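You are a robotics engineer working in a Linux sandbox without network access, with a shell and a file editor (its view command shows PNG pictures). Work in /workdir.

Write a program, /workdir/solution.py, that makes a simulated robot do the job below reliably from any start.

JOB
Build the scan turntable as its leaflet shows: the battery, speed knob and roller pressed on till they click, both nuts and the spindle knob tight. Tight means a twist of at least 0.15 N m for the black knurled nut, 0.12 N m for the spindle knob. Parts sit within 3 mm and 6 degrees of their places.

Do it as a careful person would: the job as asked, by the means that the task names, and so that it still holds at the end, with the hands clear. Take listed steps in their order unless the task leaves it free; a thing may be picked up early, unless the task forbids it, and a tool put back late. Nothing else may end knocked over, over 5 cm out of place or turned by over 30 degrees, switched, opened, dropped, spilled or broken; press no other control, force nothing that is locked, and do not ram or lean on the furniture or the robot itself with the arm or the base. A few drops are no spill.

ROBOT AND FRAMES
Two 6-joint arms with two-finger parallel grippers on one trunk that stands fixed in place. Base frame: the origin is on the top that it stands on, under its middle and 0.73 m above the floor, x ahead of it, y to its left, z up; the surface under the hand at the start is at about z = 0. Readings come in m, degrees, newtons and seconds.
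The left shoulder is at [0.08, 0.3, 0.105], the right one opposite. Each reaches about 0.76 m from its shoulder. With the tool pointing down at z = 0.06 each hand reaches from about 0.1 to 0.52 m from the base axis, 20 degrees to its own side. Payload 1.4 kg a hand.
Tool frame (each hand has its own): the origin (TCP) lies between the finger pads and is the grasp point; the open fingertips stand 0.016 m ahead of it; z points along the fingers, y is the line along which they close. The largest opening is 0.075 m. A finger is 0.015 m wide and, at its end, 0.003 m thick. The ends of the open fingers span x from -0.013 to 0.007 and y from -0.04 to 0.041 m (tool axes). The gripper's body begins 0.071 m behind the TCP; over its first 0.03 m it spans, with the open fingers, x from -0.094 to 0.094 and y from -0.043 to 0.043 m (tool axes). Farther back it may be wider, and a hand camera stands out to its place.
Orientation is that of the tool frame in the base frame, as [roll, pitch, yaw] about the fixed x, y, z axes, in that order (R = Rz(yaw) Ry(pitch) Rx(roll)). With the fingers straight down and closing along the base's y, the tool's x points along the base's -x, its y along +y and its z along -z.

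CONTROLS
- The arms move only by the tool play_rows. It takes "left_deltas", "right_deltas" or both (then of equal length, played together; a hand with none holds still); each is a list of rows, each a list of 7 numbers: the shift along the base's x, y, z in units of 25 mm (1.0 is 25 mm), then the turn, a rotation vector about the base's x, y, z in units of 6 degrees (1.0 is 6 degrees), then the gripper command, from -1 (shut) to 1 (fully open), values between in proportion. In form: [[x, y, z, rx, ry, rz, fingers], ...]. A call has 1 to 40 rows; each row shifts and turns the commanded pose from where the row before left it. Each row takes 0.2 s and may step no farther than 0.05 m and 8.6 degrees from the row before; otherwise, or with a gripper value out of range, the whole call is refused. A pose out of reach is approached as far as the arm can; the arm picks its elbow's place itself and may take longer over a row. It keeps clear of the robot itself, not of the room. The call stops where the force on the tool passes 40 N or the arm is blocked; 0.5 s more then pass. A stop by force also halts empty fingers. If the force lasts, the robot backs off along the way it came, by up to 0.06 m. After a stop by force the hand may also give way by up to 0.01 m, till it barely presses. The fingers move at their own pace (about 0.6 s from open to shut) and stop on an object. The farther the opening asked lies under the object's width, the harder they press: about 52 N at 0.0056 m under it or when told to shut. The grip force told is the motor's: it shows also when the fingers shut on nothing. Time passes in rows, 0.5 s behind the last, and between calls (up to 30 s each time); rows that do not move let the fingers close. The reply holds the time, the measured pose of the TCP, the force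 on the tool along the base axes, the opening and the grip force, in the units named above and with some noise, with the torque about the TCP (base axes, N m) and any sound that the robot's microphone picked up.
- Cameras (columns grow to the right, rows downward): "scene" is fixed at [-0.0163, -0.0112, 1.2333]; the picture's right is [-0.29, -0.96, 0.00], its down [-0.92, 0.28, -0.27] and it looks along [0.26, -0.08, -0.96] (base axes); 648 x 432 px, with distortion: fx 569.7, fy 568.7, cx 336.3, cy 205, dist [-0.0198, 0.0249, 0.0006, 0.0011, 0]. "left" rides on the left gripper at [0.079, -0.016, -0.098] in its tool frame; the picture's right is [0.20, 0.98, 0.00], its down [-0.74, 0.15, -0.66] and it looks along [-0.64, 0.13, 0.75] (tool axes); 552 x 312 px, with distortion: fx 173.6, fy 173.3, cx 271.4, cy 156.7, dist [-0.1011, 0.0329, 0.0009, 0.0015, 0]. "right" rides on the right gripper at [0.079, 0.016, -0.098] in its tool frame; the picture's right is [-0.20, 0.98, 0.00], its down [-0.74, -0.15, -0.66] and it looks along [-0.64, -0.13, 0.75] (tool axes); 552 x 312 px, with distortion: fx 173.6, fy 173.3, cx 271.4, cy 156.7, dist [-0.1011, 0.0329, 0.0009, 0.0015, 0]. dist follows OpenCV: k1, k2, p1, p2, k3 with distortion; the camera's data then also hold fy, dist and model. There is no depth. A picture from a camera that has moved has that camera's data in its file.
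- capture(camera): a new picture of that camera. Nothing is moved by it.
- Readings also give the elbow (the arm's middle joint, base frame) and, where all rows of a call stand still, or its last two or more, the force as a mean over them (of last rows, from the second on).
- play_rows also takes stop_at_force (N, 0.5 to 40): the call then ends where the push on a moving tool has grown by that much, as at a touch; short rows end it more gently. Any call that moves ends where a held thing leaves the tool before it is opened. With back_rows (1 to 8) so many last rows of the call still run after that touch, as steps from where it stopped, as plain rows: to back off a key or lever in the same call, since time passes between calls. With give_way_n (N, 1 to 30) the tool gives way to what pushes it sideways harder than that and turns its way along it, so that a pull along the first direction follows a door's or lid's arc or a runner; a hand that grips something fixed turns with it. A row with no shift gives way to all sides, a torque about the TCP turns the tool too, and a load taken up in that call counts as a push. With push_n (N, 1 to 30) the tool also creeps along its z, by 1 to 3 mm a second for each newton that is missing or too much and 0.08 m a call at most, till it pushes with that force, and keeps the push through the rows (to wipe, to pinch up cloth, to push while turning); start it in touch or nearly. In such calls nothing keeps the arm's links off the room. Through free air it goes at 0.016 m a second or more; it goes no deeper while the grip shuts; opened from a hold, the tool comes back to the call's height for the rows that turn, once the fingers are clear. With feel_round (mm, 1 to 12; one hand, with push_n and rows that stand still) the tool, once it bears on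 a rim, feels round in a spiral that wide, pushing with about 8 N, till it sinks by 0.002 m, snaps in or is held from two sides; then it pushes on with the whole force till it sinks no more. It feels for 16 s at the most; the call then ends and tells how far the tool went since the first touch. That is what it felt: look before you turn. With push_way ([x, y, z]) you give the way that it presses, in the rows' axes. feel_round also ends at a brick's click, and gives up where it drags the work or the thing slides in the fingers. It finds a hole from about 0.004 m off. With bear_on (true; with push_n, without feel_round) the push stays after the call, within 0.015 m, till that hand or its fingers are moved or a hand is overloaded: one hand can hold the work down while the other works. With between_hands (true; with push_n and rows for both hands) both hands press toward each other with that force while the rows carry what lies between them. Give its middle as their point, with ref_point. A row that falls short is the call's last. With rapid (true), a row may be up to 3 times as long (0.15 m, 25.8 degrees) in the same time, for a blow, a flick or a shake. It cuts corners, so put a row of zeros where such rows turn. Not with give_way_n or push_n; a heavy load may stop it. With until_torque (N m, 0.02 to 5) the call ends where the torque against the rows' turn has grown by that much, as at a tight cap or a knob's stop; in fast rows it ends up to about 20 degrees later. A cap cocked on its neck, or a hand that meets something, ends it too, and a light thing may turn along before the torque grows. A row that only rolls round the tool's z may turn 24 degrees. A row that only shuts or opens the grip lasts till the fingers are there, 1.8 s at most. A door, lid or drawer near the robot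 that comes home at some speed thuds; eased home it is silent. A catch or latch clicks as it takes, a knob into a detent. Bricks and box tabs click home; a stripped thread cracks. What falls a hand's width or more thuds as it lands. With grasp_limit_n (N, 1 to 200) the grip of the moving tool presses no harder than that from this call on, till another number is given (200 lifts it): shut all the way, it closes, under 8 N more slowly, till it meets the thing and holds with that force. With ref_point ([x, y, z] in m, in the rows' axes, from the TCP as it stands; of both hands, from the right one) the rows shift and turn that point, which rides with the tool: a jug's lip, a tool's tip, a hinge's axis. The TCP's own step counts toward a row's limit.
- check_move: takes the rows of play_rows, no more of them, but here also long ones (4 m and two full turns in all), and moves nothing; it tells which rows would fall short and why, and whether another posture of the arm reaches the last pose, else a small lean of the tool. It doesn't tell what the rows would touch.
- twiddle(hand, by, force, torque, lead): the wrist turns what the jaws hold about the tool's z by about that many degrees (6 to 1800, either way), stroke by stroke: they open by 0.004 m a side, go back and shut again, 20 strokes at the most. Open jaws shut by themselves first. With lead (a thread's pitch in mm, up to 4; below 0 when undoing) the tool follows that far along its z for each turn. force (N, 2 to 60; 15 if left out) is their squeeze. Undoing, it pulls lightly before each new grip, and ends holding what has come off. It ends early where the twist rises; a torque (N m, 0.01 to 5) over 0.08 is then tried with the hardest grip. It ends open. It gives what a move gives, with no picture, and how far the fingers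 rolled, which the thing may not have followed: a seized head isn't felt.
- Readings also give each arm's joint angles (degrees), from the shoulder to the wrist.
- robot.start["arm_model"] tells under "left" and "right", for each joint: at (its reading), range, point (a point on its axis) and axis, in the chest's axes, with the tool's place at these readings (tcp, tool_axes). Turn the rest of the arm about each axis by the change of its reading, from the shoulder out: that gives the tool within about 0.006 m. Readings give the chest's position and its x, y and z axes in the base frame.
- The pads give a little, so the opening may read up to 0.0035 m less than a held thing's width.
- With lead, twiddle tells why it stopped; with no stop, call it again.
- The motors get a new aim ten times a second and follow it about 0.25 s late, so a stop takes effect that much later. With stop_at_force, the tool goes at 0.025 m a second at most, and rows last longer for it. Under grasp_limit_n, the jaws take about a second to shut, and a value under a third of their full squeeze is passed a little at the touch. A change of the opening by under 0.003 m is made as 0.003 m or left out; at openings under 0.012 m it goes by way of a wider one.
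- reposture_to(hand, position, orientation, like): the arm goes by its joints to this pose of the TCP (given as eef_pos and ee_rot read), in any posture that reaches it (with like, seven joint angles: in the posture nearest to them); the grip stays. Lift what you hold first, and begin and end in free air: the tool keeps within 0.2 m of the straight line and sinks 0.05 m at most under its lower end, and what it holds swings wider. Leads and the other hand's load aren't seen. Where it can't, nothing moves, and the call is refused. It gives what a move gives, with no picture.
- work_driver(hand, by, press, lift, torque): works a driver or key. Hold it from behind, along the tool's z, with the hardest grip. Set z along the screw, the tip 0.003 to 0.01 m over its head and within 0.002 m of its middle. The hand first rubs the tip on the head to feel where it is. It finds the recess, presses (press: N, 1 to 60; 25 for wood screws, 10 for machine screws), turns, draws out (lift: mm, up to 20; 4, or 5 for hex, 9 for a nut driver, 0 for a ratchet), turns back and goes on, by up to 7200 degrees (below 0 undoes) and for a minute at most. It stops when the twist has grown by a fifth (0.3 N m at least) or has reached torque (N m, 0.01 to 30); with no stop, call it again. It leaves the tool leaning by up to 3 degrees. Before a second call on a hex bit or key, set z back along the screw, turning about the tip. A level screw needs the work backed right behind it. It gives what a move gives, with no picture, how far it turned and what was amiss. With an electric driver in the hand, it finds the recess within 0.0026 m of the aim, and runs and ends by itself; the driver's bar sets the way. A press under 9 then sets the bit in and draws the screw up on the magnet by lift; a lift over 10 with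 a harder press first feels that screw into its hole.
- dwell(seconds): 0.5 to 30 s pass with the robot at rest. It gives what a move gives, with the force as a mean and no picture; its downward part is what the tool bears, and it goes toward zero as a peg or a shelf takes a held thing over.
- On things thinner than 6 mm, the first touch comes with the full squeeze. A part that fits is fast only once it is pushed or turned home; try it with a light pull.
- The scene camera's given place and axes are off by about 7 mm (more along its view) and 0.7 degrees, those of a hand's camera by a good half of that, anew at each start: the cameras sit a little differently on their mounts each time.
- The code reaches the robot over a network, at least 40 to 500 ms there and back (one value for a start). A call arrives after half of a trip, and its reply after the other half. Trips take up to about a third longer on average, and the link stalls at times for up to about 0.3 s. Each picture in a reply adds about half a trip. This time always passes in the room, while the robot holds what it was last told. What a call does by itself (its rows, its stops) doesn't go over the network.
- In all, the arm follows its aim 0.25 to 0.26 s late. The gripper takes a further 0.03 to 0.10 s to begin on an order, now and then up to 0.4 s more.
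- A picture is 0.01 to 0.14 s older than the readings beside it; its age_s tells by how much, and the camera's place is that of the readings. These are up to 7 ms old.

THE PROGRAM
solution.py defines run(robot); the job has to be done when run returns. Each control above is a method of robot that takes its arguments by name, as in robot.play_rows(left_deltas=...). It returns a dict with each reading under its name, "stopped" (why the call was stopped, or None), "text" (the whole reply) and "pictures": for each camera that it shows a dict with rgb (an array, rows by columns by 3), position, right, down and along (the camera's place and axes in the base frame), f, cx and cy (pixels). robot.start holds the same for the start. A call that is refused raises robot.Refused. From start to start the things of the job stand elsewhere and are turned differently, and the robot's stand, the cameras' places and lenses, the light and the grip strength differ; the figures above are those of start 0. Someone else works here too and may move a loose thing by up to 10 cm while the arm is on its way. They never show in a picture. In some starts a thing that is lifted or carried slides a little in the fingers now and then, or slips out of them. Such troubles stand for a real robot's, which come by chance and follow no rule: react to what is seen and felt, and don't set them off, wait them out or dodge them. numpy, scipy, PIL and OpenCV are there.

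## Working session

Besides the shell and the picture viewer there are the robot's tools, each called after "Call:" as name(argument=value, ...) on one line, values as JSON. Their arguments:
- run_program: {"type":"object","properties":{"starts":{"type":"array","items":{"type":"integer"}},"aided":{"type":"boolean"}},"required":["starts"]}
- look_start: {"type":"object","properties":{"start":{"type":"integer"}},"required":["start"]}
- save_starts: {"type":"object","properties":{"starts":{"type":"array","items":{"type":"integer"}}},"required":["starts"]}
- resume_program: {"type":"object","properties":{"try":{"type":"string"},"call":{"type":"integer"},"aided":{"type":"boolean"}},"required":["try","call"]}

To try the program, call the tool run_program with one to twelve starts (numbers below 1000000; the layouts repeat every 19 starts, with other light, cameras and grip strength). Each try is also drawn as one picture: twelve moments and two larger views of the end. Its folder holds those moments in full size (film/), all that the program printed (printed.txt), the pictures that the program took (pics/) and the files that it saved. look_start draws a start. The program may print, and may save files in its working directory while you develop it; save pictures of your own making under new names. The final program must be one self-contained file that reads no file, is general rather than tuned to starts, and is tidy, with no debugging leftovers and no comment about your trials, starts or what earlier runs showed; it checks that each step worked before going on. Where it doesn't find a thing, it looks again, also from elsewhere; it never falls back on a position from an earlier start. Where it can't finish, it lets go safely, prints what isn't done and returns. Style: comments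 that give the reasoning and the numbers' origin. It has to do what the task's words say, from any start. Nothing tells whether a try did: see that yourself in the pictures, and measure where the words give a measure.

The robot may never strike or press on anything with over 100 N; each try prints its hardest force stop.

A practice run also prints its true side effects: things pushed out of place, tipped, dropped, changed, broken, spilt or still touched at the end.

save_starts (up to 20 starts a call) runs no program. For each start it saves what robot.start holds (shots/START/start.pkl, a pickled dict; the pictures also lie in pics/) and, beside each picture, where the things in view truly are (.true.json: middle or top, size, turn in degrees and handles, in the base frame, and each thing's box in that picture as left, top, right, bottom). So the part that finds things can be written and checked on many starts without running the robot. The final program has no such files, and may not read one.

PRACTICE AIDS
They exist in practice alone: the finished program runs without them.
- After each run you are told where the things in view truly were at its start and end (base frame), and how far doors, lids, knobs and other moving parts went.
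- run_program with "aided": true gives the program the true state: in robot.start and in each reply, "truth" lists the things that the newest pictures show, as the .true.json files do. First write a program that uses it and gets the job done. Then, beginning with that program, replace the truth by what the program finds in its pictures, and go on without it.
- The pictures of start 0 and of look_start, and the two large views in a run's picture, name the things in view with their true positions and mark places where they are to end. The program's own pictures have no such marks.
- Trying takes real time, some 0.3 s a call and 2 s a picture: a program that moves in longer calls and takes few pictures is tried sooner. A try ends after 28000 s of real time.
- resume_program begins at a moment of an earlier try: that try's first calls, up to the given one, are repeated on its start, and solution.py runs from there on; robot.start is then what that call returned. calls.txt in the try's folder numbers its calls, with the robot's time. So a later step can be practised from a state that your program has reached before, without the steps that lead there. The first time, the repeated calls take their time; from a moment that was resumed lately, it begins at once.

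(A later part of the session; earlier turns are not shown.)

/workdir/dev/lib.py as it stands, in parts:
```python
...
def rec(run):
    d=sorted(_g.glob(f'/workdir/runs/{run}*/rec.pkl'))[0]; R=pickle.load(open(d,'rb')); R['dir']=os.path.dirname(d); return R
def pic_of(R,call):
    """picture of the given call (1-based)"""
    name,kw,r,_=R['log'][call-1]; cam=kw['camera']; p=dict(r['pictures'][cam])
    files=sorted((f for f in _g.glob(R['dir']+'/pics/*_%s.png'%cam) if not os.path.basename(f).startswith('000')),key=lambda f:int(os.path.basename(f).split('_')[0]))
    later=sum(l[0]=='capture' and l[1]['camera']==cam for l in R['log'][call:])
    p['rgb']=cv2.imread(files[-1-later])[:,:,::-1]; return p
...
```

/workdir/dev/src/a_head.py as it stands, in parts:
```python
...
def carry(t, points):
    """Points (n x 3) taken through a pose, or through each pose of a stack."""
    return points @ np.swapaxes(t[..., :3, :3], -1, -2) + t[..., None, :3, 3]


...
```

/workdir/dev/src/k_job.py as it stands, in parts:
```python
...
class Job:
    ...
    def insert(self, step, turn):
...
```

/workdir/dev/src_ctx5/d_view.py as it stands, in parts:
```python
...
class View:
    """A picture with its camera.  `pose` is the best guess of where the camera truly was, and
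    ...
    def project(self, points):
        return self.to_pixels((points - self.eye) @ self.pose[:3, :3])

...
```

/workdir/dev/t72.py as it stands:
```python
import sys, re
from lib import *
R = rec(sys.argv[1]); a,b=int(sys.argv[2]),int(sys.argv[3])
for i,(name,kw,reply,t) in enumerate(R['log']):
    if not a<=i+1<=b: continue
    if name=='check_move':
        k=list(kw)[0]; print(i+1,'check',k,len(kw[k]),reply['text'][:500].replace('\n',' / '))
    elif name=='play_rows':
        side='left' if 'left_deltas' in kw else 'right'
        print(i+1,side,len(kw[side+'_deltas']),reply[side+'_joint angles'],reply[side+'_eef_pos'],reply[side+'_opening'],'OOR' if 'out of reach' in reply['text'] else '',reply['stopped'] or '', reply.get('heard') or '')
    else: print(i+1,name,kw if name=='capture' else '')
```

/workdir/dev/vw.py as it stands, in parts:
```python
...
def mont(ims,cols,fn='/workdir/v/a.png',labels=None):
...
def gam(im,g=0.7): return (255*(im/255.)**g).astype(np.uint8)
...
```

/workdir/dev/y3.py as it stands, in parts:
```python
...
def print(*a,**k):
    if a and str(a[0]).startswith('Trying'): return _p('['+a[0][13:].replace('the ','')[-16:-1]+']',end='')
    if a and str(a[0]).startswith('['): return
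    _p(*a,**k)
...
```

```bash
cd /workdir/dev; python t100.py 048_start411 862 1072 land base low held | cut -c1-220 | head -150
```

```text
862 inspect 0.79 0.85 89 [2.6, 0.7, -0.9, -34.5, -11.2, 1.7]
865 MOVE marker peg right 1.97 [178.6, -165.4, 0.4] lean 0 toolz [-0.04 -0.17 -0.98] None
867 ident marker peg -> marker peg 1.80 0.84 [178.6, -165.5, 0.4]
879 peck [0.0, 0.0] [-1.0, 1.4, 90.8] h 90.8 up 3.3 F [1.6 0.3 1.2]
880 peck [0.0, 0.0] [0.7, 0.8, 87.8] h 87.8 up 0.3 F [1.7 1.1 1.6]
881 peck [0.1, 0.1] [-3.3, -4.0, 79.1] h 79.1 up 9.5 F [ 2.5 -0.2  9.1]
882 rock [-4.5, -7.2, 79.5] h 79.5 up 14.8 F [-1.3 -0.6  3.3] 
883 peck [0.0, 0.0] [1.4, -3.7, 92.2] h 93.7 up 1.7 F [ 1.6 -0.3  1.4]
885 peck [0.2, 0.2] [-1.5, -5.3, 77.2] h 78.8 up 7.6 F [1.5 0.  6.8]
886 rock [-3.2, -6.6, 72.5] h 74.1 up 9.8 F [-1.7 -1.7  0.6] 
887 sink [-3.9, -8.9, 72.0] h 73.5 up 16.2 F [-1.2 -1.   6.1] 
888 sink [-5.1, -7.8, 71.9] h 73.4 up 14.3 F [-2.4 -1.2  2.5] 
890 square 3.1
891 peck [0.0, 0.0] [1.8, 2.5, 89.4] h 91.4 up -1.1 F [-0.7  0.2  1.1]
893 peck [0.1, 0.3] [2.3, 3.0, 70.1] h 72.1 up 0.5 F [-1.2 -2.9  4.3]
894 sink [1.1, 3.3, 69.5] h 71.5 up 16.2 F [ 1.3 -0.9 10.8] 
896 square 4.1
898 square 4.1
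900 square 3.0
902 square 2.8
904 square 2.7
913 peck [0.0, 0.0] [-0.4, -0.3, 87.7] h 87.7 up 0.2 F [ 1.3 -0.4  0.2]
914 peck [0.1, -0.0] [-3.9, -1.6, 78.0] h 78.0 up 8.6 F [0.3 0.5 4.5]
915 rock [-5.2, -4.4, 77.3] h 77.3 up 11.1 F [-2.4  0.   3. ] 
916 sink [-6.0, -6.9, 72.2] h 72.2 up 6.8 F [-3.3  0.3  1. ] 
917 sink [-7.4, -6.9, 71.8] h 71.8 up 13.9 F [0.9 0.  7.4] 
919 square 2.4
920 peck [0.0, 0.0] [2.7, 1.3, 89.7] h 91.6 up -0.8 F [-1.5  0.5  0. ]
922 peck [0.1, 0.4] [1.6, 3.6, 69.9] h 71.8 up 0.5 F [0.5 0.5 3. ]
923 sink [0.5, 3.9, 69.2] h 71.1 up 13.5 F [ 2.1 -0.5  7.7] 
925 square 3.1
927 square 3.1
929 square 2.9
931 square 2.5
933 square 2.4
935 square 2.3
937 square 2.1
939 square 1.7
944 inspect 0.53 0.72 72 [1.5, 2.3, -4.7, 4.0, -12.5, -0.3]
947 inspect 0.47 0.42 77 [-4.6, -19.3, -8.7, 95.8, 19.6, -1.8]
950 inspect 0.43 0.58 88 [-18.2, -18.2, -19.4, -28.2, -13.6, 0.6]
950 SETBACK the marker peg does not sit in its place
958 peer [468.6, -324.2, -0.0]
961 peer [468.6, -324.2, -0.0]
964 peer [468.6, -324.2, -0.0]
964 found marker peg 0.66 0.75 [447.4, -318.5, 6.6] 87
967 MOVE marker peg right 11.35 [447.4, -318.5, 6.6] lean 87 toolz [-1.    0.    0.03] [271.1, 29.4, 7.5]
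969 ident2 marker peg 0.80 [446.8, -319.9, 6.2] [447.4, -318.5, 6.6] 87
989 peer [250.0, 35.0, 0.0]
992 peer [250.0, 35.0, 0.0]
995 peer [250.0, 35.0, 0.0]
995 found marker peg 0.65 0.89 [272.8, 30.4, 4.6] 85
998 MOVE marker peg right 7.32 [272.8, 30.4, 4.6] lean 85 toolz [-0.69  0.   -0.72] [285.0, -35.0, -0.2]
1000 ident2 marker peg 0.92 [272.3, 29.9, 5.7] [272.8, 30.4, 4.6] 85
1022 peer [285.0, -35.0, 0.0]
1025 peer [285.0, -35.0, 0.0]
1028 peer [285.0, -35.0, 0.0]
1028 found marker peg 0.37 0.90 [289.2, -37.2, 1.6] 0
1030 MOVE marker peg right 1.44 [289.2, -37.2, 1.6] lean 0 toolz [-0.08 -0.3  -0.95] None
1032 ident marker peg -> marker peg 1.89 0.89 [289.3, -35.9, 0.1]
1047 peck [0.0, 0.0] [-0.2, 0.1, 86.1] h 86.1 up -1.4 F [1.9 0.4 0.2]
1048 peck [0.0, 0.0] [0.6, -0.5, 81.4] h 81.5 up 11.6 F [1.3 1.3 6.1]
1049 peck [0.0, 0.0] [1.4, 1.6, 97.3] h 97.0 up 6.8 F [-1.6 -0.2 -0.9]
1051 peck [-0.2, 0.7] [-0.1, -1.9, 80.6] h 80.3 up 10.7 F [1.4 0.6 7.8]
1052 peck [0.0, 0.0] [1.4, 4.0, 89.6] h 89.7 up -0.9 F [-0.5 -0.9 -0.5]
1054 peck [-0.0, -0.0] [0.1, -6.3, 80.7] h 80.8 up 10.9 F [2.5 0.5 7.4]
1055 peck [0.0, 0.0] [1.2, 2.2, 92.3] h 92.6 up 1.8 F [ 0.5  0.8 -0.1]
1057 peck [0.2, -0.1] [0.8, -1.0, 73.6] h 73.6 up 3.7 F [-0.6  0.7  0.8]
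1058 sink [-0.6, -3.8, 72.3] h 72.3 up 11.0 F [-0.7 -0.1  8.9] 
1060 square -2.2
1062 square -1.8
1064 square -1.9
1066 square -0.4
1070 inspect 0.86 0.87 87 [-1.1, -0.5, 2.4, 4.6, -10.3, -0.5]
```

```bash
cd /workdir/dev; python t100.py 048_start412 654 1043 land base low held | cut -c1-200 | head -120
```

```text
654 inspect 0.81 0.82 684 [-0.1, 0.3, 0.6, -6.3, -2.7, 0.5]
660 MOVE spindle knob right 6.18 [139.0, -224.7, -0.6] lean 0 toolz [-0.33 -0.09 -0.94] None
662 ident spindle knob -> spindle knob 2.07 1.00 [138.3, -226.3, 0.7]
676 peck [0.0, 0.0] [0.5, -0.4, 102.1] h 102.1 up 0.1 F [-0.3  0.7 -0.1]
677 peck [-1.5, 5.3] [-2.7, 4.9, 96.1] h 96.0 up 9.7 F [-1.6  1.1  6.8]
678 peck [1.5, -5.3] [-1.0, -5.2, 96.3] h 96.3 up 9.9 F [-1.   1.2  6.7]
679 peck [-0.0, -0.1] [-2.9, -1.0, 95.7] h 96.0 up 9.4 F [-0.9  1.7  5.3]
680 peck [0.1, 0.1] [-1.8, 0.3, 95.9] h 96.5 up 9.6 F [-1.   0.6  6.7]
681 peck [0.6, -0.0] [-1.2, 0.3, 96.0] h 96.7 up 9.7 F [-0.4  2.2  7.1]
682 peck [1.0, -0.0] [0.4, -0.8, 95.5] h 96.2 up 9.2 F [0.  1.6 5.8]
683 peck [1.4, 0.6] [1.2, 1.3, 94.0] h 94.8 up 7.7 F [-1.7  0.4  6.3]
686 stroke None T 0.04 -25 [-0.3, -2.7, 3.8] 32.3
693 stroke None T 0.0 -25 [1.7, -1.6, 4.8] 32.6
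699 stroke None T 0.03 -25 [1.3, -1.7, 3.1] 32.6
705 stroke None T 0.01 -25 [1.3, -1.6, 4.9] 32.3
712 stroke None T 0.07 -25 [0.5, -2.3, 3.3] 32.6
720 stroke None T 0.05 -25 [1.7, -1.7, 3.0] 32.6
727 stroke None T 0.02 -25 [1.4, -1.9, 4.2] 32.3
733 stroke None T 0.06 -25 [1.2, -1.9, 2.8] 32.6
739 stroke None T 0.05 -25 [0.4, -2.4, 3.2] 32.6
745 stroke None T 0.11 -25 [1.8, -1.7, 3.0] 32.6
754 stroke None T 0.03 -25 [1.1, -2.3, 2.2] 32.6
760 stroke None T 0.06 -25 [1.0, -2.4, 3.8] 32.3
767 stroke None T 0.07 -25 [0.8, -2.2, 1.9] 32.6
773 stroke None T 0.08 -25 [1.4, -1.9, 3.8] 32.6
779 stroke None T 0.0 -25 [1.7, -1.6, 2.5] 32.6
786 stroke None T 0.06 -25 [1.6, -2.2, 1.2] 32.3
792 stroke None T 0.05 -25 [1.4, -1.7, 3.7] 32.6
798 stroke None T 0.08 -26 [1.6, -2.3, 0.1] 32.3
804 stroke None T 0.03 -25 [0.8, -2.3, 2.6] 32.6
810 stroke None T 0.03 -26 [1.1, -2.4, -1.1] 32.6
818 stroke None T 0.05 -25 [1.1, -1.7, 1.9] 32.3
824 stroke None T 0.04 -26 [1.5, -2.0, 1.4] 32.6
830 stroke None T 0.01 -25 [1.4, -1.8, 1.3] 33.0
836 stroke None T 0.05 -25 [0.8, -2.1, 1.1] 32.3
842 stroke None T 0.07 -25 [1.4, -1.8, 0.5] 32.6
850 stroke None T 0.04 -26 [1.4, -2.2, -1.2] 32.6
856 stroke None T 0.02 -25 [1.8, -1.8, 1.4] 32.3
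862 stroke None T 0.04 -25 [1.2, -1.9, 0.3] 32.6
868 stroke None T 0.08 -26 [0.2, -2.7, 0.0] 32.6
874 stroke None T 0.04 -25 [1.6, -2.0, -0.1] 32.3
884 stroke None T 0.04 -25 [1.0, -2.3, 2.1] 32.6
892 stroke None T 0.06 -25 [1.6, -1.9, 1.4] 32.6
898 stroke None T 0.06 -25 [1.8, -1.9, 0.9] 32.3
904 stroke None T 0.07 -26 [0.3, -2.7, -1.4] 32.6
910 stroke None T 0.06 -25 [1.9, -1.9, -0.0] 32.6
918 stroke None T 0.07 -26 [1.4, -1.8, -1.2] 32.3
924 stroke None T 0.04 -25 [1.5, -2.0, -1.5] 32.6
930 stroke None T 0.08 -25 [1.8, -2.0, -1.1] 32.6
936 stroke None T 0.02 -25 [0.6, -2.2, -0.9] 32.3
942 stroke None T 0.04 -25 [1.7, -1.6, 0.1] 32.6
950 stroke None T 0.03 -25 [0.6, -2.6, -1.4] 32.6
956 stroke None T 0.02 -25 [1.2, -2.0, -0.1] 32.3
962 stroke None T 0.01 -25 [1.8, -1.5, -0.2] 32.6
968 stroke None T 0.04 -25 [1.5, -1.8, -2.0] 32.6
974 stroke None T 0.05 -25 [0.8, -2.2, -2.2] 32.3
981 stroke None T 0.03 -26 [0.3, -2.8, -2.9] 32.6
987 stroke None T 0.02 -25 [0.9, -2.6, -1.4] 32.6
993 stroke None T -0.02 -25 [1.5, -1.7, -1.1] 32.3
999 stroke None T 0.05 -25 [1.2, -2.1, -2.9] 32.6
1005 stroke None T 0.07 -25 [1.7, -1.7, -2.2] 32.6
1014 stroke None T 0.06 -26 [0.6, -2.6, -1.1] 32.3
1020 stroke None T 0.09 -25 [0.9, -2.4, -0.7] 32.6
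1026 stroke None T 0.03 -25 [1.2, -1.9, -1.8] 32.6
1032 stroke None T 0.18 -25 [1.4, -1.7, -3.5] 32.3
1038 stroke stopped in row 6 (right hand): the torque grew by the amount T -0.13 -4 [-0.1, -2.2, 0.2] 32.3
1040 stroke None T 0.56 -9 [-0.3, -3.2, -2.3] 32.3
```

```bash
cd /workdir/dev; python t72.py 048_start411 868 946 | cut -c1-170; cat sv.py; python t100.py 048_start411 868 946 | grep -E "held|base|swing" | cut -c1-200
```

```text
868 right 2 [53.3, 1.1, 0.0, 119.0, 72.1, 92.2, -19.7] [0.1821, -0.1716, 0.073] 0.0332   
869 right 9 [53.5, 4.0, 0.0, 123.9, 64.5, 92.2, -19.3] [0.1816, -0.1708, 0.0401] 0.0332   
870 capture {'camera': 'right'}
871 right 1 [53.6, 4.0, 0.0, 124.1, 64.2, 92.2, -19.2] [0.1817, -0.1704, 0.0389] 0.0143   
872 right 4 [53.9, 2.9, 0.0, 121.8, 68.1, 92.3, -18.9] [0.1802, -0.1708, 0.0539] 0.0143   
873 capture {'camera': 'right'}
874 right 30 [17.6, 21.9, 0.0, 75.9, 82.4, 78.6, 108.9] [0.4027, -0.1138, 0.1471] 0.0143   
875 capture {'camera': 'right'}
876 right 3 [17.5, 21.7, 0.0, 81.6, 76.6, 78.5, 109.2] [0.4045, -0.1136, 0.1238] 0.0143   
877 right 6 [17.6, 21.3, 0.0, 81.1, 77.0, 78.5, 109.3] [0.4049, -0.1131, 0.1286] 0.0143   
878 capture {'camera': 'right'}
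879 right 5 [17.9, 21.1, 0.0, 81.6, 76.6, 79.2, 109.5] [0.4042, -0.1134, 0.1264] 0.0143   
880 right 4 [18.0, 21.1, 0.0, 82.3, 76.2, 79.2, 109.6] [0.4026, -0.1132, 0.1234] 0.0143   
881 right 7 [18.1, 21.0, 0.0, 84.9, 72.6, 78.1, 109.7] [0.4047, -0.1084, 0.1145] 0.0141   
882 right 16 [18.7, 20.6, 0.0, 85.3, 71.8, 78.4, 110.1] [0.4046, -0.1052, 0.1147] 0.0141   
883 right 8 [18.3, 20.5, 0.0, 82.4, 76.3, 78.4, 110.0] [0.4006, -0.1097, 0.1277] 0.0141   
884 capture {'camera': 'right'}
885 right 7 [17.8, 21.2, 0.0, 85.4, 72.2, 77.2, 108.3] [0.4036, -0.108, 0.1121] 0.0141   
886 right 14 [18.6, 20.7, 0.0, 87.0, 70.1, 78.3, 109.2] [0.4041, -0.106, 0.1072] 0.0141   
887 right 2 [18.9, 20.7, 0.0, 87.1, 69.8, 78.3, 109.5] [0.4041, -0.1037, 0.1066] 0.0141   
888 right 14 [18.7, 21.0, 0.0, 86.7, 70.0, 78.4, 109.4] [0.4055, -0.1043, 0.1065] 0.0141   
889 right 2 [18.8, 20.9, 0.0, 86.7, 69.9, 78.2, 109.5] [0.4055, -0.104, 0.1074] 0.0141   
890 capture {'camera': 'right'}
891 right 10 [17.5, 23.4, 0.0, 78.7, 78.3, 79.0, 103.8] [0.4058, -0.1137, 0.1252] 0.0141   
892 capture {'camera': 'right'}
893 right 7 [17.4, 22.9, 0.0, 83.8, 73.8, 79.2, 104.6] [0.4047, -0.1157, 0.1057] 0.0141   
894 right 4 [16.9, 21.9, 0.0, 85.7, 71.7, 78.3, 104.3] [0.4053, -0.1163, 0.1049] 0.0141   
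895 right 2 [16.8, 21.6, 0.0, 86.0, 71.5, 77.8, 104.3] [0.4048, -0.1154, 0.1062] 0.0141   
896 capture {'camera': 'right'}
897 right 4 [16.9, 21.3, 0.0, 86.4, 71.3, 77.8, 104.3] [0.4038, -0.1156, 0.1063] 0.0141   
898 capture {'camera': 'right'}
899 right 4 [16.9, 20.6, 0.0, 87.3, 71.0, 77.8, 104.3] [0.4007, -0.1161, 0.1063] 0.0141   
900 capture {'camera': 'right'}
901 right 3 [16.9, 19.9, 0.0, 88.4, 70.7, 77.8, 104.3] [0.3977, -0.1169, 0.1062] 0.0141   
902 capture {'camera': 'right'}
903 right 3 [17.0, 19.2, 0.0, 89.4, 70.6, 77.8, 104.3] [0.3935, -0.1173, 0.1059] 0.0141   
904 capture {'camera': 'right'}
905 right 4 [17.1, 18.9, 0.0, 84.2, 76.3, 77.8, 104.3] [0.3918, -0.1178, 0.1299] 0.0141   
906 right 31 [53.0, 2.7, 0.0, 121.1, 68.8, 92.1, -19.7] [0.183, -0.1717, 0.0574] 0.0141   
907 capture {'camera': 'right'}
908 right 29 [17.7, 22.5, 0.0, 74.9, 83.1, 78.5, 106.4] [0.4012, -0.1128, 0.1482] 0.0141   
909 capture {'camera': 'right'}
910 right 3 [17.7, 22.3, 0.0, 79.6, 77.9, 78.3, 106.6] [0.4045, -0.1116, 0.1289] 0.0141   
911 right 6 [17.7, 22.3, 0.0, 79.7, 77.8, 78.4, 107.0] [0.405, -0.1116, 0.1285] 0.0141   
912 capture {'camera': 'right'}
913 right 5 [17.6, 22.2, 0.0, 81.1, 76.5, 78.3, 106.8] [0.405, -0.1118, 0.123] 0.0141   
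914 right 7 [17.5, 22.2, 0.0, 83.6, 73.1, 77.7, 106.7] [0.4076, -0.1099, 0.1132] 0.0141   
915 right 15 [17.6, 21.8, 0.0, 84.7, 71.8, 77.1, 106.7] [0.4077, -0.1073, 0.1123] 0.0141   
916 right 15 [18.1, 22.5, 0.0, 84.7, 71.4, 77.4, 107.3] [0.4079, -0.1046, 0.1073] 0.0141   
917 right 2 [18.1, 22.5, 0.0, 84.9, 70.9, 77.3, 107.2] [0.409, -0.1042, 0.1069] 0.0141   
918 right 2 [18.0, 22.3, 0.0, 85.0, 70.7, 76.9, 107.3] [0.4092, -0.1037, 0.1077] 0.0141   
919 capture {'camera': 'right'}
920 right 10 [17.0, 25.5, 0.0, 75.8, 80.2, 78.3, 100.5] [0.4083, -0.1138, 0.126] 0.0141   
921 capture {'camera': 'right'}
922 right 7 [17.0, 24.6, 0.0, 81.5, 74.9, 78.7, 101.6] [0.4083, -0.1154, 0.1058] 0.0141   
923 right 4 [16.6, 23.7, 0.0, 83.3, 72.9, 78.0, 101.4] [0.4089, -0.1159, 0.1049] 0.0141   
924 right 1 [16.6, 23.6, 0.0, 83.2, 73.0, 77.8, 101.4] [0.4085, -0.1156, 0.1061] 0.0141   
925 capture {'camera': 'right'}
926 right 3 [16.5, 23.3, 0.0, 83.7, 72.6, 77.7, 101.4] [0.4083, -0.116, 0.1062] 0.0141   
927 capture {'camera': 'right'}
928 right 3 [16.5, 22.7, 0.0, 84.6, 71.9, 77.7, 101.4] [0.4076, -0.1159, 0.1059] 0.0141   
929 capture {'camera': 'right'}
930 right 3 [16.5, 22.0, 0.0, 85.5, 71.4, 77.7, 101.4] [0.4059, -0.1168, 0.1062] 0.0141   
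931 capture {'camera': 'right'}
932 right 3 [16.5, 21.5, 0.0, 86.3, 70.9, 77.6, 101.4] [0.4045, -0.1167, 0.106] 0.0141   
933 capture {'camera': 'right'}
934 right 2 [16.7, 21.1, 0.0, 86.8, 70.6, 77.5, 101.4] [0.4023, -0.1155, 0.1064] 0.0141   
935 capture {'camera': 'right'}
936 right 2 [16.7, 20.9, 0.0, 87.2, 70.4, 77.5, 101.4] [0.4019, -0.1161, 0.106] 0.0141   
937 capture {'camera': 'right'}
938 right 2 [16.7, 20.5, 0.0, 87.7, 70.2, 77.5, 101.4] [0.4008, -0.1166, 0.1062] 0.0141   
939 capture {'camera': 'right'}
940 right 2 [16.7, 19.8, 0.0, 88.6, 69.8, 77.5, 101.7] [0.3982, -0.1168, 0.1061] 0.0141   
941 right 1 [16.5, 19.8, 0.0, 88.6, 69.7, 77.5, 101.6] [0.3993, -0.1179, 0.106] 0.0141   
942 right 1 [16.5, 19.8, 0.0, 88.7, 69.6, 77.5, 101.6] [0.3991, -0.1179, 0.1056] 0.026   
943 right 7 [16.2, 19.9, 0.0, 81.5, 77.3, 77.5, 101.7] [0.3994, -0.1199, 0.137] 0.026   
944 capture {'camera': 'right'}
945 check right_deltas 33 every row is in reach
946 right 15 [25.8, 18.9, 0.0, 65.4, 79.5, 91.8, 12.5] [0.3908, -0.1355, 0.1957] 0.026   
"""sv.py RUN call call ... : the pictures of these calls with their fits drawn in -> v/a.png"""
from lib import *
KIND={k.name:k for k in (s.kind for s in STEPS)}; KIND['base']=BASE
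def tile(R,c,half=62,sc=3,draw=True):
    v=View(pic_of(R,c)); N=[n for n in R['notes'] if n['call']==c and 'cam' in n and 'pose' in n]; items=[]
    if not N: return cv2.resize(gam(v.rgb.astype(np.uint8))[::-1,::-1],(2*half*sc,half*sc))
    v.pose=N[0]['cam']
    for p in hand_pieces(N[0]['w']): v.blank(carry(N[0]['tool'],p),1)
    for n in N:
        if n['tag']!='base': items.insert(0,(KIND[n['kind']],n['pose']))
        else: items.append((Assembly(Thing(KIND[k],p) for k,p in n['fitted']),n['pose']))
    im=overlay(v,items,sc,None,flip=False) if draw else cv2.resize(gam(v.rgb.astype(np.uint8)),None,fx=sc,fy=sc,interpolation=cv2.INTER_CUBIC)
    u=(v.project(items[0][1][None,:3,3]+UP*.008)[0]*sc).astype(int); h=half*sc
    im=cv2.copyMakeBorder(im,h,h,h,h,0); return im[max(u[1],0):u[1]+2*h,max(u[0],0):u[0]+2*h][::-1,::-1]
if __name__=='__main__':
    R=rec(sys.argv[1]); C=sys.argv[2:]
    mont([tile(R,abs(int(c)),draw=int(c)>0) for c in C],4,labels=C)
873 held 0.89 0.89 [0.6, 0.1, 0.5] [0.6, 0.1, 0.5] w 14.3
875 base 0.83 784 [397.7, -8.3, -0.5]
878 held 0.83 0.86 [-0.1, 0.3, 0.2] [0.1, 0.9, 1.8] w 14.3
878 base 0.83 719 [396.8, -8.5, -0.2]
884 base 0.79 745 [396.9, -8.3, -0.6]
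890 base 0.62 702 [396.1, -7.5, -0.3]
892 base 0.78 652 [396.8, -8.8, -0.8]
896 base 0.67 613 [395.1, -6.9, -0.1]
898 base 0.84 615 [395.6, -7.0, -0.1]
900 base 0.75 619 [396.5, -7.1, -0.1]
902 base 0.80 620 [397.4, -6.1, 0.3]
904 base 0.81 623 [397.5, -6.2, 0.2]
907 held 0.45 0.45 [-0.0, 1.0, 0.0] [-0.1, 0.6, 0.7] w 14.1
909 base 0.79 752 [399.1, -7.6, -0.1]
912 held 0.59 0.75 [0.1, 0.3, 0.1] [1.2, -0.4, -15.0] w 14.1
912 base 0.80 697 [398.5, -7.4, 0.1]
919 base 0.69 754 [393.9, -8.0, 0.6]
921 base 0.79 653 [394.3, -8.4, -0.1]
925 base 0.72 611 [393.1, -7.2, 0.4]
927 base 0.77 613 [392.8, -8.0, 0.3]
929 base 0.78 616 [393.3, -7.9, 0.4]
931 base 0.76 615 [394.7, -8.7, -0.4]
933 base 0.77 616 [395.2, -8.0, -0.1]
935 base 0.81 623 [395.5, -7.2, -0.2]
937 base 0.82 623 [395.9, -6.8, 0.2]
939 base 0.82 626 [396.4, -7.3, -0.1]
944 base 0.77 657 [398.5, -7.8, 0.2]
```

```bash
cd /workdir/dev; cat > /tmp/t120.py <<'EOF'
from lib import *
R=rec('048_start411')
def tile(c,half=55,sc=4):
    v=View(pic_of(R,c)); N=[n for n in R['notes'] if n['call']==c and 'cam' in n and 'tool' in n]
    v.pose=N[0]['cam']; p=carry(N[0]['tool'],np.array([[0,0,0.03]]))
    im=cv2.resize(gam(v.rgb.astype(np.uint8)),None,fx=sc,fy=sc,interpolation=cv2.INTER_CUBIC)
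    u=(v.project(p)[0]*sc).astype(int); h=half*sc
    im=cv2.copyMakeBorder(im,h,h,h,h,0); return im[max(u[1],0):u[1]+2*h,max(u[0],0):u[0]+2*h][::-1,::-1]
C=[878,884,890,892,896,904,907,912,919,921,939,944]
mont([tile(c) for c in C],4,labels=[str(c) for c in C])
EOF
PYTHONPATH=. python /tmp/t120.py; python - <<'EOF'
import sys; sys.path.insert(0,'/workdir/dev')
from lib import *
R=rec('048_start411')
for n in R['notes']:
    if n['tag']=='swing': print(n['call'],round(n['m0'],2),round(n['match'],2),n['count'],np.round(n['off'][:3]*1000,1),np.round(np.degrees(n['off'][3:]),1))
    if n['tag']=='square' and n['call']>860: print(n['call'],'sq',round(np.degrees(n['off']),1),np.round(n['at']*1000,1))
EOF
```

```text
884 0.56 0.59 33 [ 0.2 -2.6  0.1] [-3.8 -0.1  0. ]
890 sq 3.1 [-3.9 -8.7 72.4]
892 0.61 0.71 43 [-0.1  4.1  0.3] [7.3 0.5 0.1]
896 sq 4.1 [ 2.8  2.1 71.1]
898 sq 4.1 [ 2.8  2.  70.8]
900 sq 3.0 [ 3.9  1.8 70.5]
902 sq 2.8 [ 6.3  2.1 70.9]
904 sq 2.7 [10.6  1.4 70.2]
919 sq 2.4 [-4.7 -9.1 72.4]
921 0.58 0.65 42 [-0.3  4.9  0.1] [7.8 0.8 0.1]
925 sq 3.1 [ 1.2  3.  71. ]
927 sq 3.1 [ 1.4  3.  70.5]
929 sq 2.9 [ 1.2  3.  70.4]
931 sq 2.5 [ 1.6  2.9 70.4]
933 sq 2.4 [ 1.6  2.9 70.4]
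935 sq 2.3 [ 1.9  3.  70.5]
937 sq 2.1 [ 1.9  2.9 70.4]
939 sq 1.7 [ 2.3  2.9 70.4]
1050 0.77 0.92 48 [-1.1 -0.4  0.6] [-0.9  2.  -0.2]
1053 0.65 0.89 51 [-2.4 -1.4  0.4] [-2.3  3.9 -0.1]
1056 0.45 0.88 54 [-4.9 -2.9  0.5] [-4.7  7.9 -0.2]
1060 sq -2.2 [-1.5 -3.8 72. ]
1062 sq -1.8 [-1.4 -3.7 72.1]
1064 sq -1.9 [-1.6 -3.8 72.1]
1066 sq -0.4 [-1.4 -3.9 72.1]Traceback (most recent call last):
  File "/tmp/t120.py", line 1, in <module>
    from lib import *
  File "/workdir/dev/lib.py", line 3, in <module>
    for _f in sorted(_g.glob('/workdir/dev/src/*.py')): exec(compile(open(_f).read(),_f,'exec'))
                                                        ~~~~^^^^^^^^^^^^^^^^^^^^^^^^^^^^^^^^^^^^
  File "/workdir/dev/src/a_head.py", line 8, in <module>
    import cv2
ModuleNotFoundError: No module named 'cv2'
```

View /workdir/v/a.png

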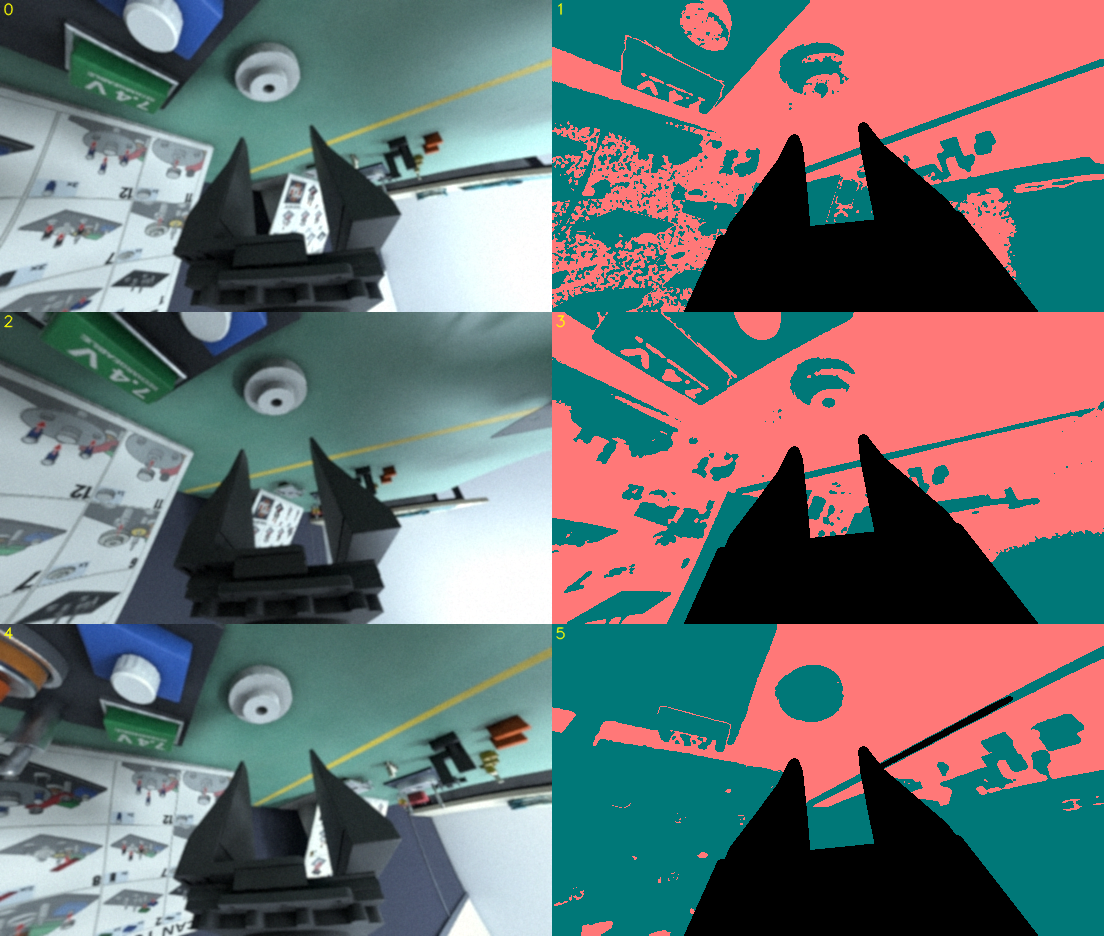

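```bash
cd /workdir/dev; cp /tmp/t120.py t120.py; python t120.py
```

```text
(no output)
```

View /workdir/v/a.png

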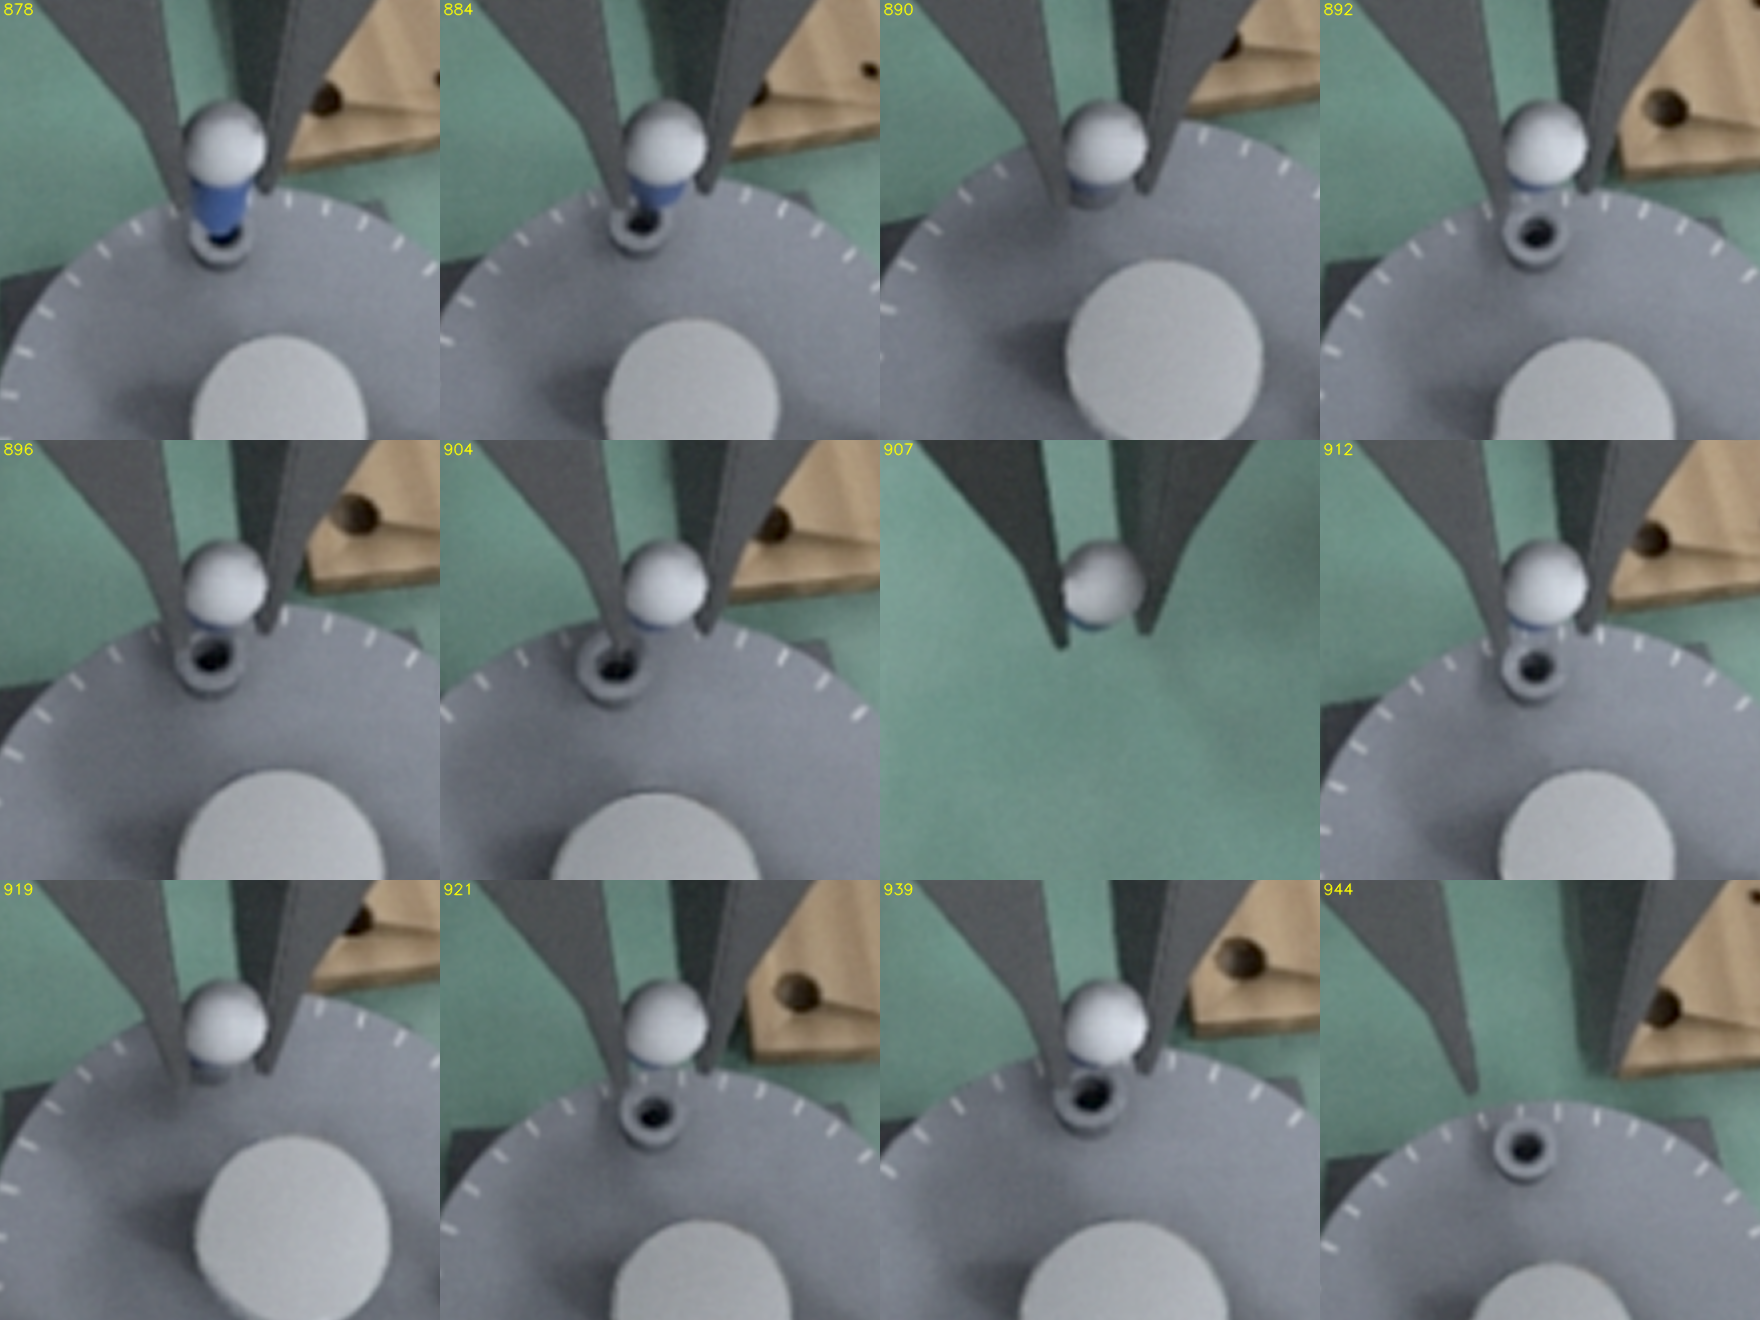

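```bash
cd /workdir/dev; grep -n "PEG" src/c_kit.py; sed -n 1,200p src/d_view.py; ls /workdir/runs | sed 's/_start.*//' | uniq -c | tail -12
```

```text
85:PEG = Kind('marker peg', [Cylinder(3.8, 0.2, 9, 'blue'), Cylinder(6.25, 9, 31, 'blue'), Ball(7.75, 36.1, 'white')], 27, (15,))
112:         *[Step(PEG, at, 82.5, 81.2, 72, 1.0, host=PLATTER) for at in BOSSES]]


# ---------------------------------------------------------------------------
# Pictures, and fitting a shape's edges to one.
# ---------------------------------------------------------------------------

def sample(image, pixels):
    """Interpolated values of an image at an array of (column, row)."""
    grid = pixels.reshape(-1, pixels.shape[-2], 2).astype(np.float32)
    out = cv2.remap(image, grid, None, cv2.INTER_CUBIC, borderMode=cv2.BORDER_REPLICATE)
    return out.reshape(pixels.shape[:-1] + image.shape[2:])


class View:
    """A picture with its camera.  `pose` is the best guess of where the camera truly was, and
    `blind` marks the pixels in which the robot is in the way."""

    def __init__(self, picture):
        self.rgb = np.asarray(picture['rgb'], np.float32)
        left, _, right = np.linalg.svd(np.array([picture[k] for k in ('right', 'down', 'along')], float).T)
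        self.told = self.pose = pose(picture['position'], left @ right)
        self.focus = np.array([picture['f'], picture.get('fy', picture['f'])])
        self.centre = np.array([picture['cx'], picture['cy']])
        self.dist = np.array(picture.get('dist', np.zeros(5)), float)
        self.size = np.array(self.rgb.shape[1::-1])
        self.blind = np.zeros(self.rgb.shape[:2], np.uint8)
        self.arm = self.joints = None  # Of a hand's camera.

    @property
    def eye(self):
        return self.pose[:3, 3]

    def to_pixels(self, local):
        """Pixels of points in the camera's frame (OpenCV's lens model)."""
        x, y = (local[..., i] / np.maximum(local[..., 2], MM) for i in (0, 1))
        k1, k2, p1, p2, k3 = self.dist
        r2 = np.minimum(x * x + y * y, 4)  # Beyond the picture's corners the polynomial means nothing.
        gain = 1 + r2 * (k1 + r2 * (k2 + r2 * k3))
        bent = [x * gain + 2 * p1 * x * y + p2 * (r2 + 2 * x * x), y * gain + p1 * (r2 + 2 * y * y) + 2 * p2 * x * y]
        return np.stack(bent, -1) * self.focus + self.centre

    def project(self, points):
        return self.to_pixels((points - self.eye) @ self.pose[:3, :3])

    def on_plane(self, pixels, z=0.0):
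        """Where the pixels' sight lines meet a level plane (far away, if they don't)."""
        pixels = np.asarray(pixels, float)
        matrix = np.array([[self.focus[0], 0, self.centre[0]], [0, self.focus[1], self.centre[1]], [0, 0, 1]])
        flat = cv2.undistortPointsIter(pixels.reshape(-1, 1, 2), matrix, self.dist, None, None, (3, 20, 1e-6))
        rays = np.c_[flat[:, 0], np.ones(len(flat))] @ self.pose[:3, :3].T
        points = self.eye + rays * ((z - self.eye[2]) / np.minimum(rays[:, 2:], -1e-3))
        return points.reshape(pixels.shape[:-1] + (3,))

    def shows(self, pixels, border=3):
        inside = ((pixels >= border) & (pixels < self.size - 1 - border)).all(-1)
        whole = np.clip(pixels + 0.5, 0, self.size - 1).astype(int)
        return inside & (self.blind[whole[..., 1], whole[..., 0]] == 0)

    def blank(self, points, margin):
        """Marks the convex hull of these points, widened by `margin` pixels, as blind."""
        local = (points - self.eye) @ self.pose[:3, :3]
        pixels = self.to_pixels(local[local[:, 2] > 10 * MM])
        if len(pixels) > 2:
            hull = cv2.convexHull(np.clip(pixels, -5000, 5000).round().astype(np.int32))
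            cv2.fillConvexPoly(self.blind, hull, 1)
            cv2.polylines(self.blind, [hull], True, 1, 2 * margin)

    def edge_marks(self, shape, place, others=()):
        """The shape's edge points that show here: world points, their pixels, the edges' normals
        in the picture (pointing outward where the edge has a sign), and the signs."""
        rows = Thing(shape, place).edges(self.eye)
        points, ways = rows[:, :3], rows[:, 3:6]
        pixels = self.project(points)
        seen = self.shows(pixels)
        for other in others:
            seen[seen] = ~other.hides(points[seen], self.eye)
        points, pixels, ways = points[seen], pixels[seen], ways[seen]
        along = unit(self.project(points + 0.1 * MM * ways) - pixels)
        return points, pixels, along[:, ::-1] * [-1, 1], rows[seen, 6]

    def edge_profiles(self, pixels, normals, signs, reach):
        """Strength of the colour step across each mark, at offsets of up to `reach` pixels, and
        the local brightness, against which a step is weighed."""
        offsets = np.arange(-reach - 1, reach + 1.1, 0.5)
        line = pixels[:, None] + offsets[:, None] * normals[:, None]
        along = (normals[:, ::-1] * [-1, 1])[:, None]
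        colours = sum(sample(self.rgb, line + k * along) for k in (-1, 0, 1)) / 3
        step = (colours[:, 4:] - colours[:, :-4]) / 2
        strength = np.where(signs[:, None] == 0, np.sqrt((step * step).mean(2)),
                            np.maximum(signs[:, None] * step.mean(2), 0))
        return offsets[2:-2], strength, colours[:, 2:-2].mean(2) + 40

    def nearest_edges(self, pixels, normals, signs, reach):
        """For each mark the offset of the likeliest edge, and a weight from 0 to 1 for its clarity."""
        offsets, strength, level = self.edge_profiles(pixels, normals, signs, reach)
        before, here, after = strength[:, :-2], strength[:, 1:-1], strength[:, 2:]
        contrast = np.where((here >= before) & (here > after), here / level[:, 1:-1], 0)
        best = np.argmax(np.sqrt(contrast) * np.exp(-(offsets[1:-1] / reach) ** 2), 1)
        before, here, after, contrast = (a[np.arange(len(best)), best] for a in (before, here, after, contrast))
        vertex = 0.5 * (before - after) / np.minimum(before - 2 * here + after, -1e-6)
        # The grain of the pictures alone gives contrasts of about 0.015.
        return offsets[best + 1] + 0.5 * np.clip(vertex, -1, 1), np.clip((contrast - 0.015) / 0.05, 0, 1)

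    def pixel_rates(self, points, normals):
        """Pixels that each mark moves along its normal for a metre of shift in x, y and z."""
        moved = self.project(points + 0.01 * MM * np.eye(3)[:, None]) - self.project(points)
        return (moved * normals).sum(2).T / (0.01 * MM)


class Fit:
    """Pose of a shape as one view shows it.  `doubt` is the covariance of the guess (of a step
    about the shape's origin).  Gives `pose`, `info` (inverse covariance from the picture alone),
    `count` (edge points in view) and `match` (the share of them that lie on an edge)."""

    def __init__(self, view, shape, guess, doubt, others=(), reaches=(4, 3, 2, 2), start=None):
        self.pose, self.doubt = guess if start is None else start, doubt
        self.info, self.count, self.match = np.zeros((6, 6)), 0, 0.0
        prior = np.linalg.inv(doubt)
        for reach in reaches:
            points, pixels, normals, signs = view.edge_marks(shape, self.pose, others)
            self.count = len(points)
            if self.count < 10:
                self.match = 0.0
                return
            offsets, clarity = view.nearest_edges(pixels, normals, signs, reach)
            rates = view.pixel_rates(points, normals)
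            rates = np.c_[rates, np.cross(points - self.pose[:3, 3], rates)]
            # Neighbouring marks share their errors: all together count like 60 of 0.35 pixels each.
            worth = clarity * np.where(signs == 0, 0.6, 1) / (0.35 ** 2 * max(2, self.count / 60))
            away, step = gap(self.pose, guess), np.zeros(6)
            for scale in reach * np.array([1, 0.5, 0.33, 0.25, 0.25]):
                weights = worth / (1 + ((offsets - rates @ step) / scale) ** 2)
                self.info = rates.T @ (weights[:, None] * rates)
                step = np.linalg.solve(self.info + prior, rates.T @ (weights * offsets) - prior @ away)
            self.pose = nudged(self.pose, step)
            self.match = np.mean(np.minimum(2 * clarity, 1) * (np.abs(offsets - rates @ step) < 0.9))
        self.doubt = np.linalg.inv(self.info + prior)


def edge_scores(view, shape, guess, places, others=(), blur=1.0):
    """How well the shape's edges lie on the picture's, for each of a stack of poses near a guess."""
    points, _, normals, signs = view.edge_marks(shape, guess, others)
    if len(points) < 10:
        return np.zeros(len(places))
    soft = np.log(cv2.GaussianBlur(view.rgb, (0, 0), blur) + 40)
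    slopes = [cv2.Sobel(soft, -1, 1 - k, k) * (view.blind == 0)[..., None].astype(np.float32) / 8 for k in (0, 1)]
    keep = slice(None, None, 1 + len(points) // 400)
    points, normals, signs = carry(inverse(guess), points[keep]), normals[keep].astype(np.float32), signs[keep]
    scores = []
    for batch in np.array_split(places, 1 + len(places) // 500):
        pixels = view.project(carry(batch, points)).astype(np.float32)
        step = sum(cv2.remap(slopes[k], pixels, None, cv2.INTER_LINEAR) * normals[:, k, None] for k in (0, 1))
        value = np.where(signs == 0, 0.6 * np.sqrt((step * step).mean(2)), signs * step.mean(2))
        scores.append(np.clip(value * (1 + blur) / 0.12, -0.5, 1).mean(1))
    return np.concatenate(scores)


def search_fit(view, shape, guess, doubt, others=()):
    """A Fit from a guess that may be many pixels off: poses are drawn at random from the doubt,
    and then again more narrowly around the best of them."""
    draw = lambda count: RANDOM.multivariate_normal(np.zeros(6), doubt, count)
    rough = view.project(nudged(guess, draw(50))[:, :3, 3]).std(0).max()
    steps, width = 1.2 * draw(int(np.clip(12 * rough ** 2, 300, 5000))), min(0.5, 3 / rough)
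    for blur, kept in (1.8, 24), (1.4, 12), (1.0, 3):
        steps = steps[np.argsort(-edge_scores(view, shape, guess, nudged(guess, steps), others, blur))[:kept]]
        if kept > 3:
            steps, width = np.vstack([steps, steps.repeat(40, 0) + width * draw(40 * kept)]), width * 0.6
    return max((Fit(view, shape, guess, doubt, others, start=nudged(guess, step)) for step in steps),
               key=lambda fit: fit.match)
     10 033
     12 034
     10 035
     12 036
      1 037
     12 038
      1 039
     12 040
     12 042
     12 046
     12 047
     12 048
```

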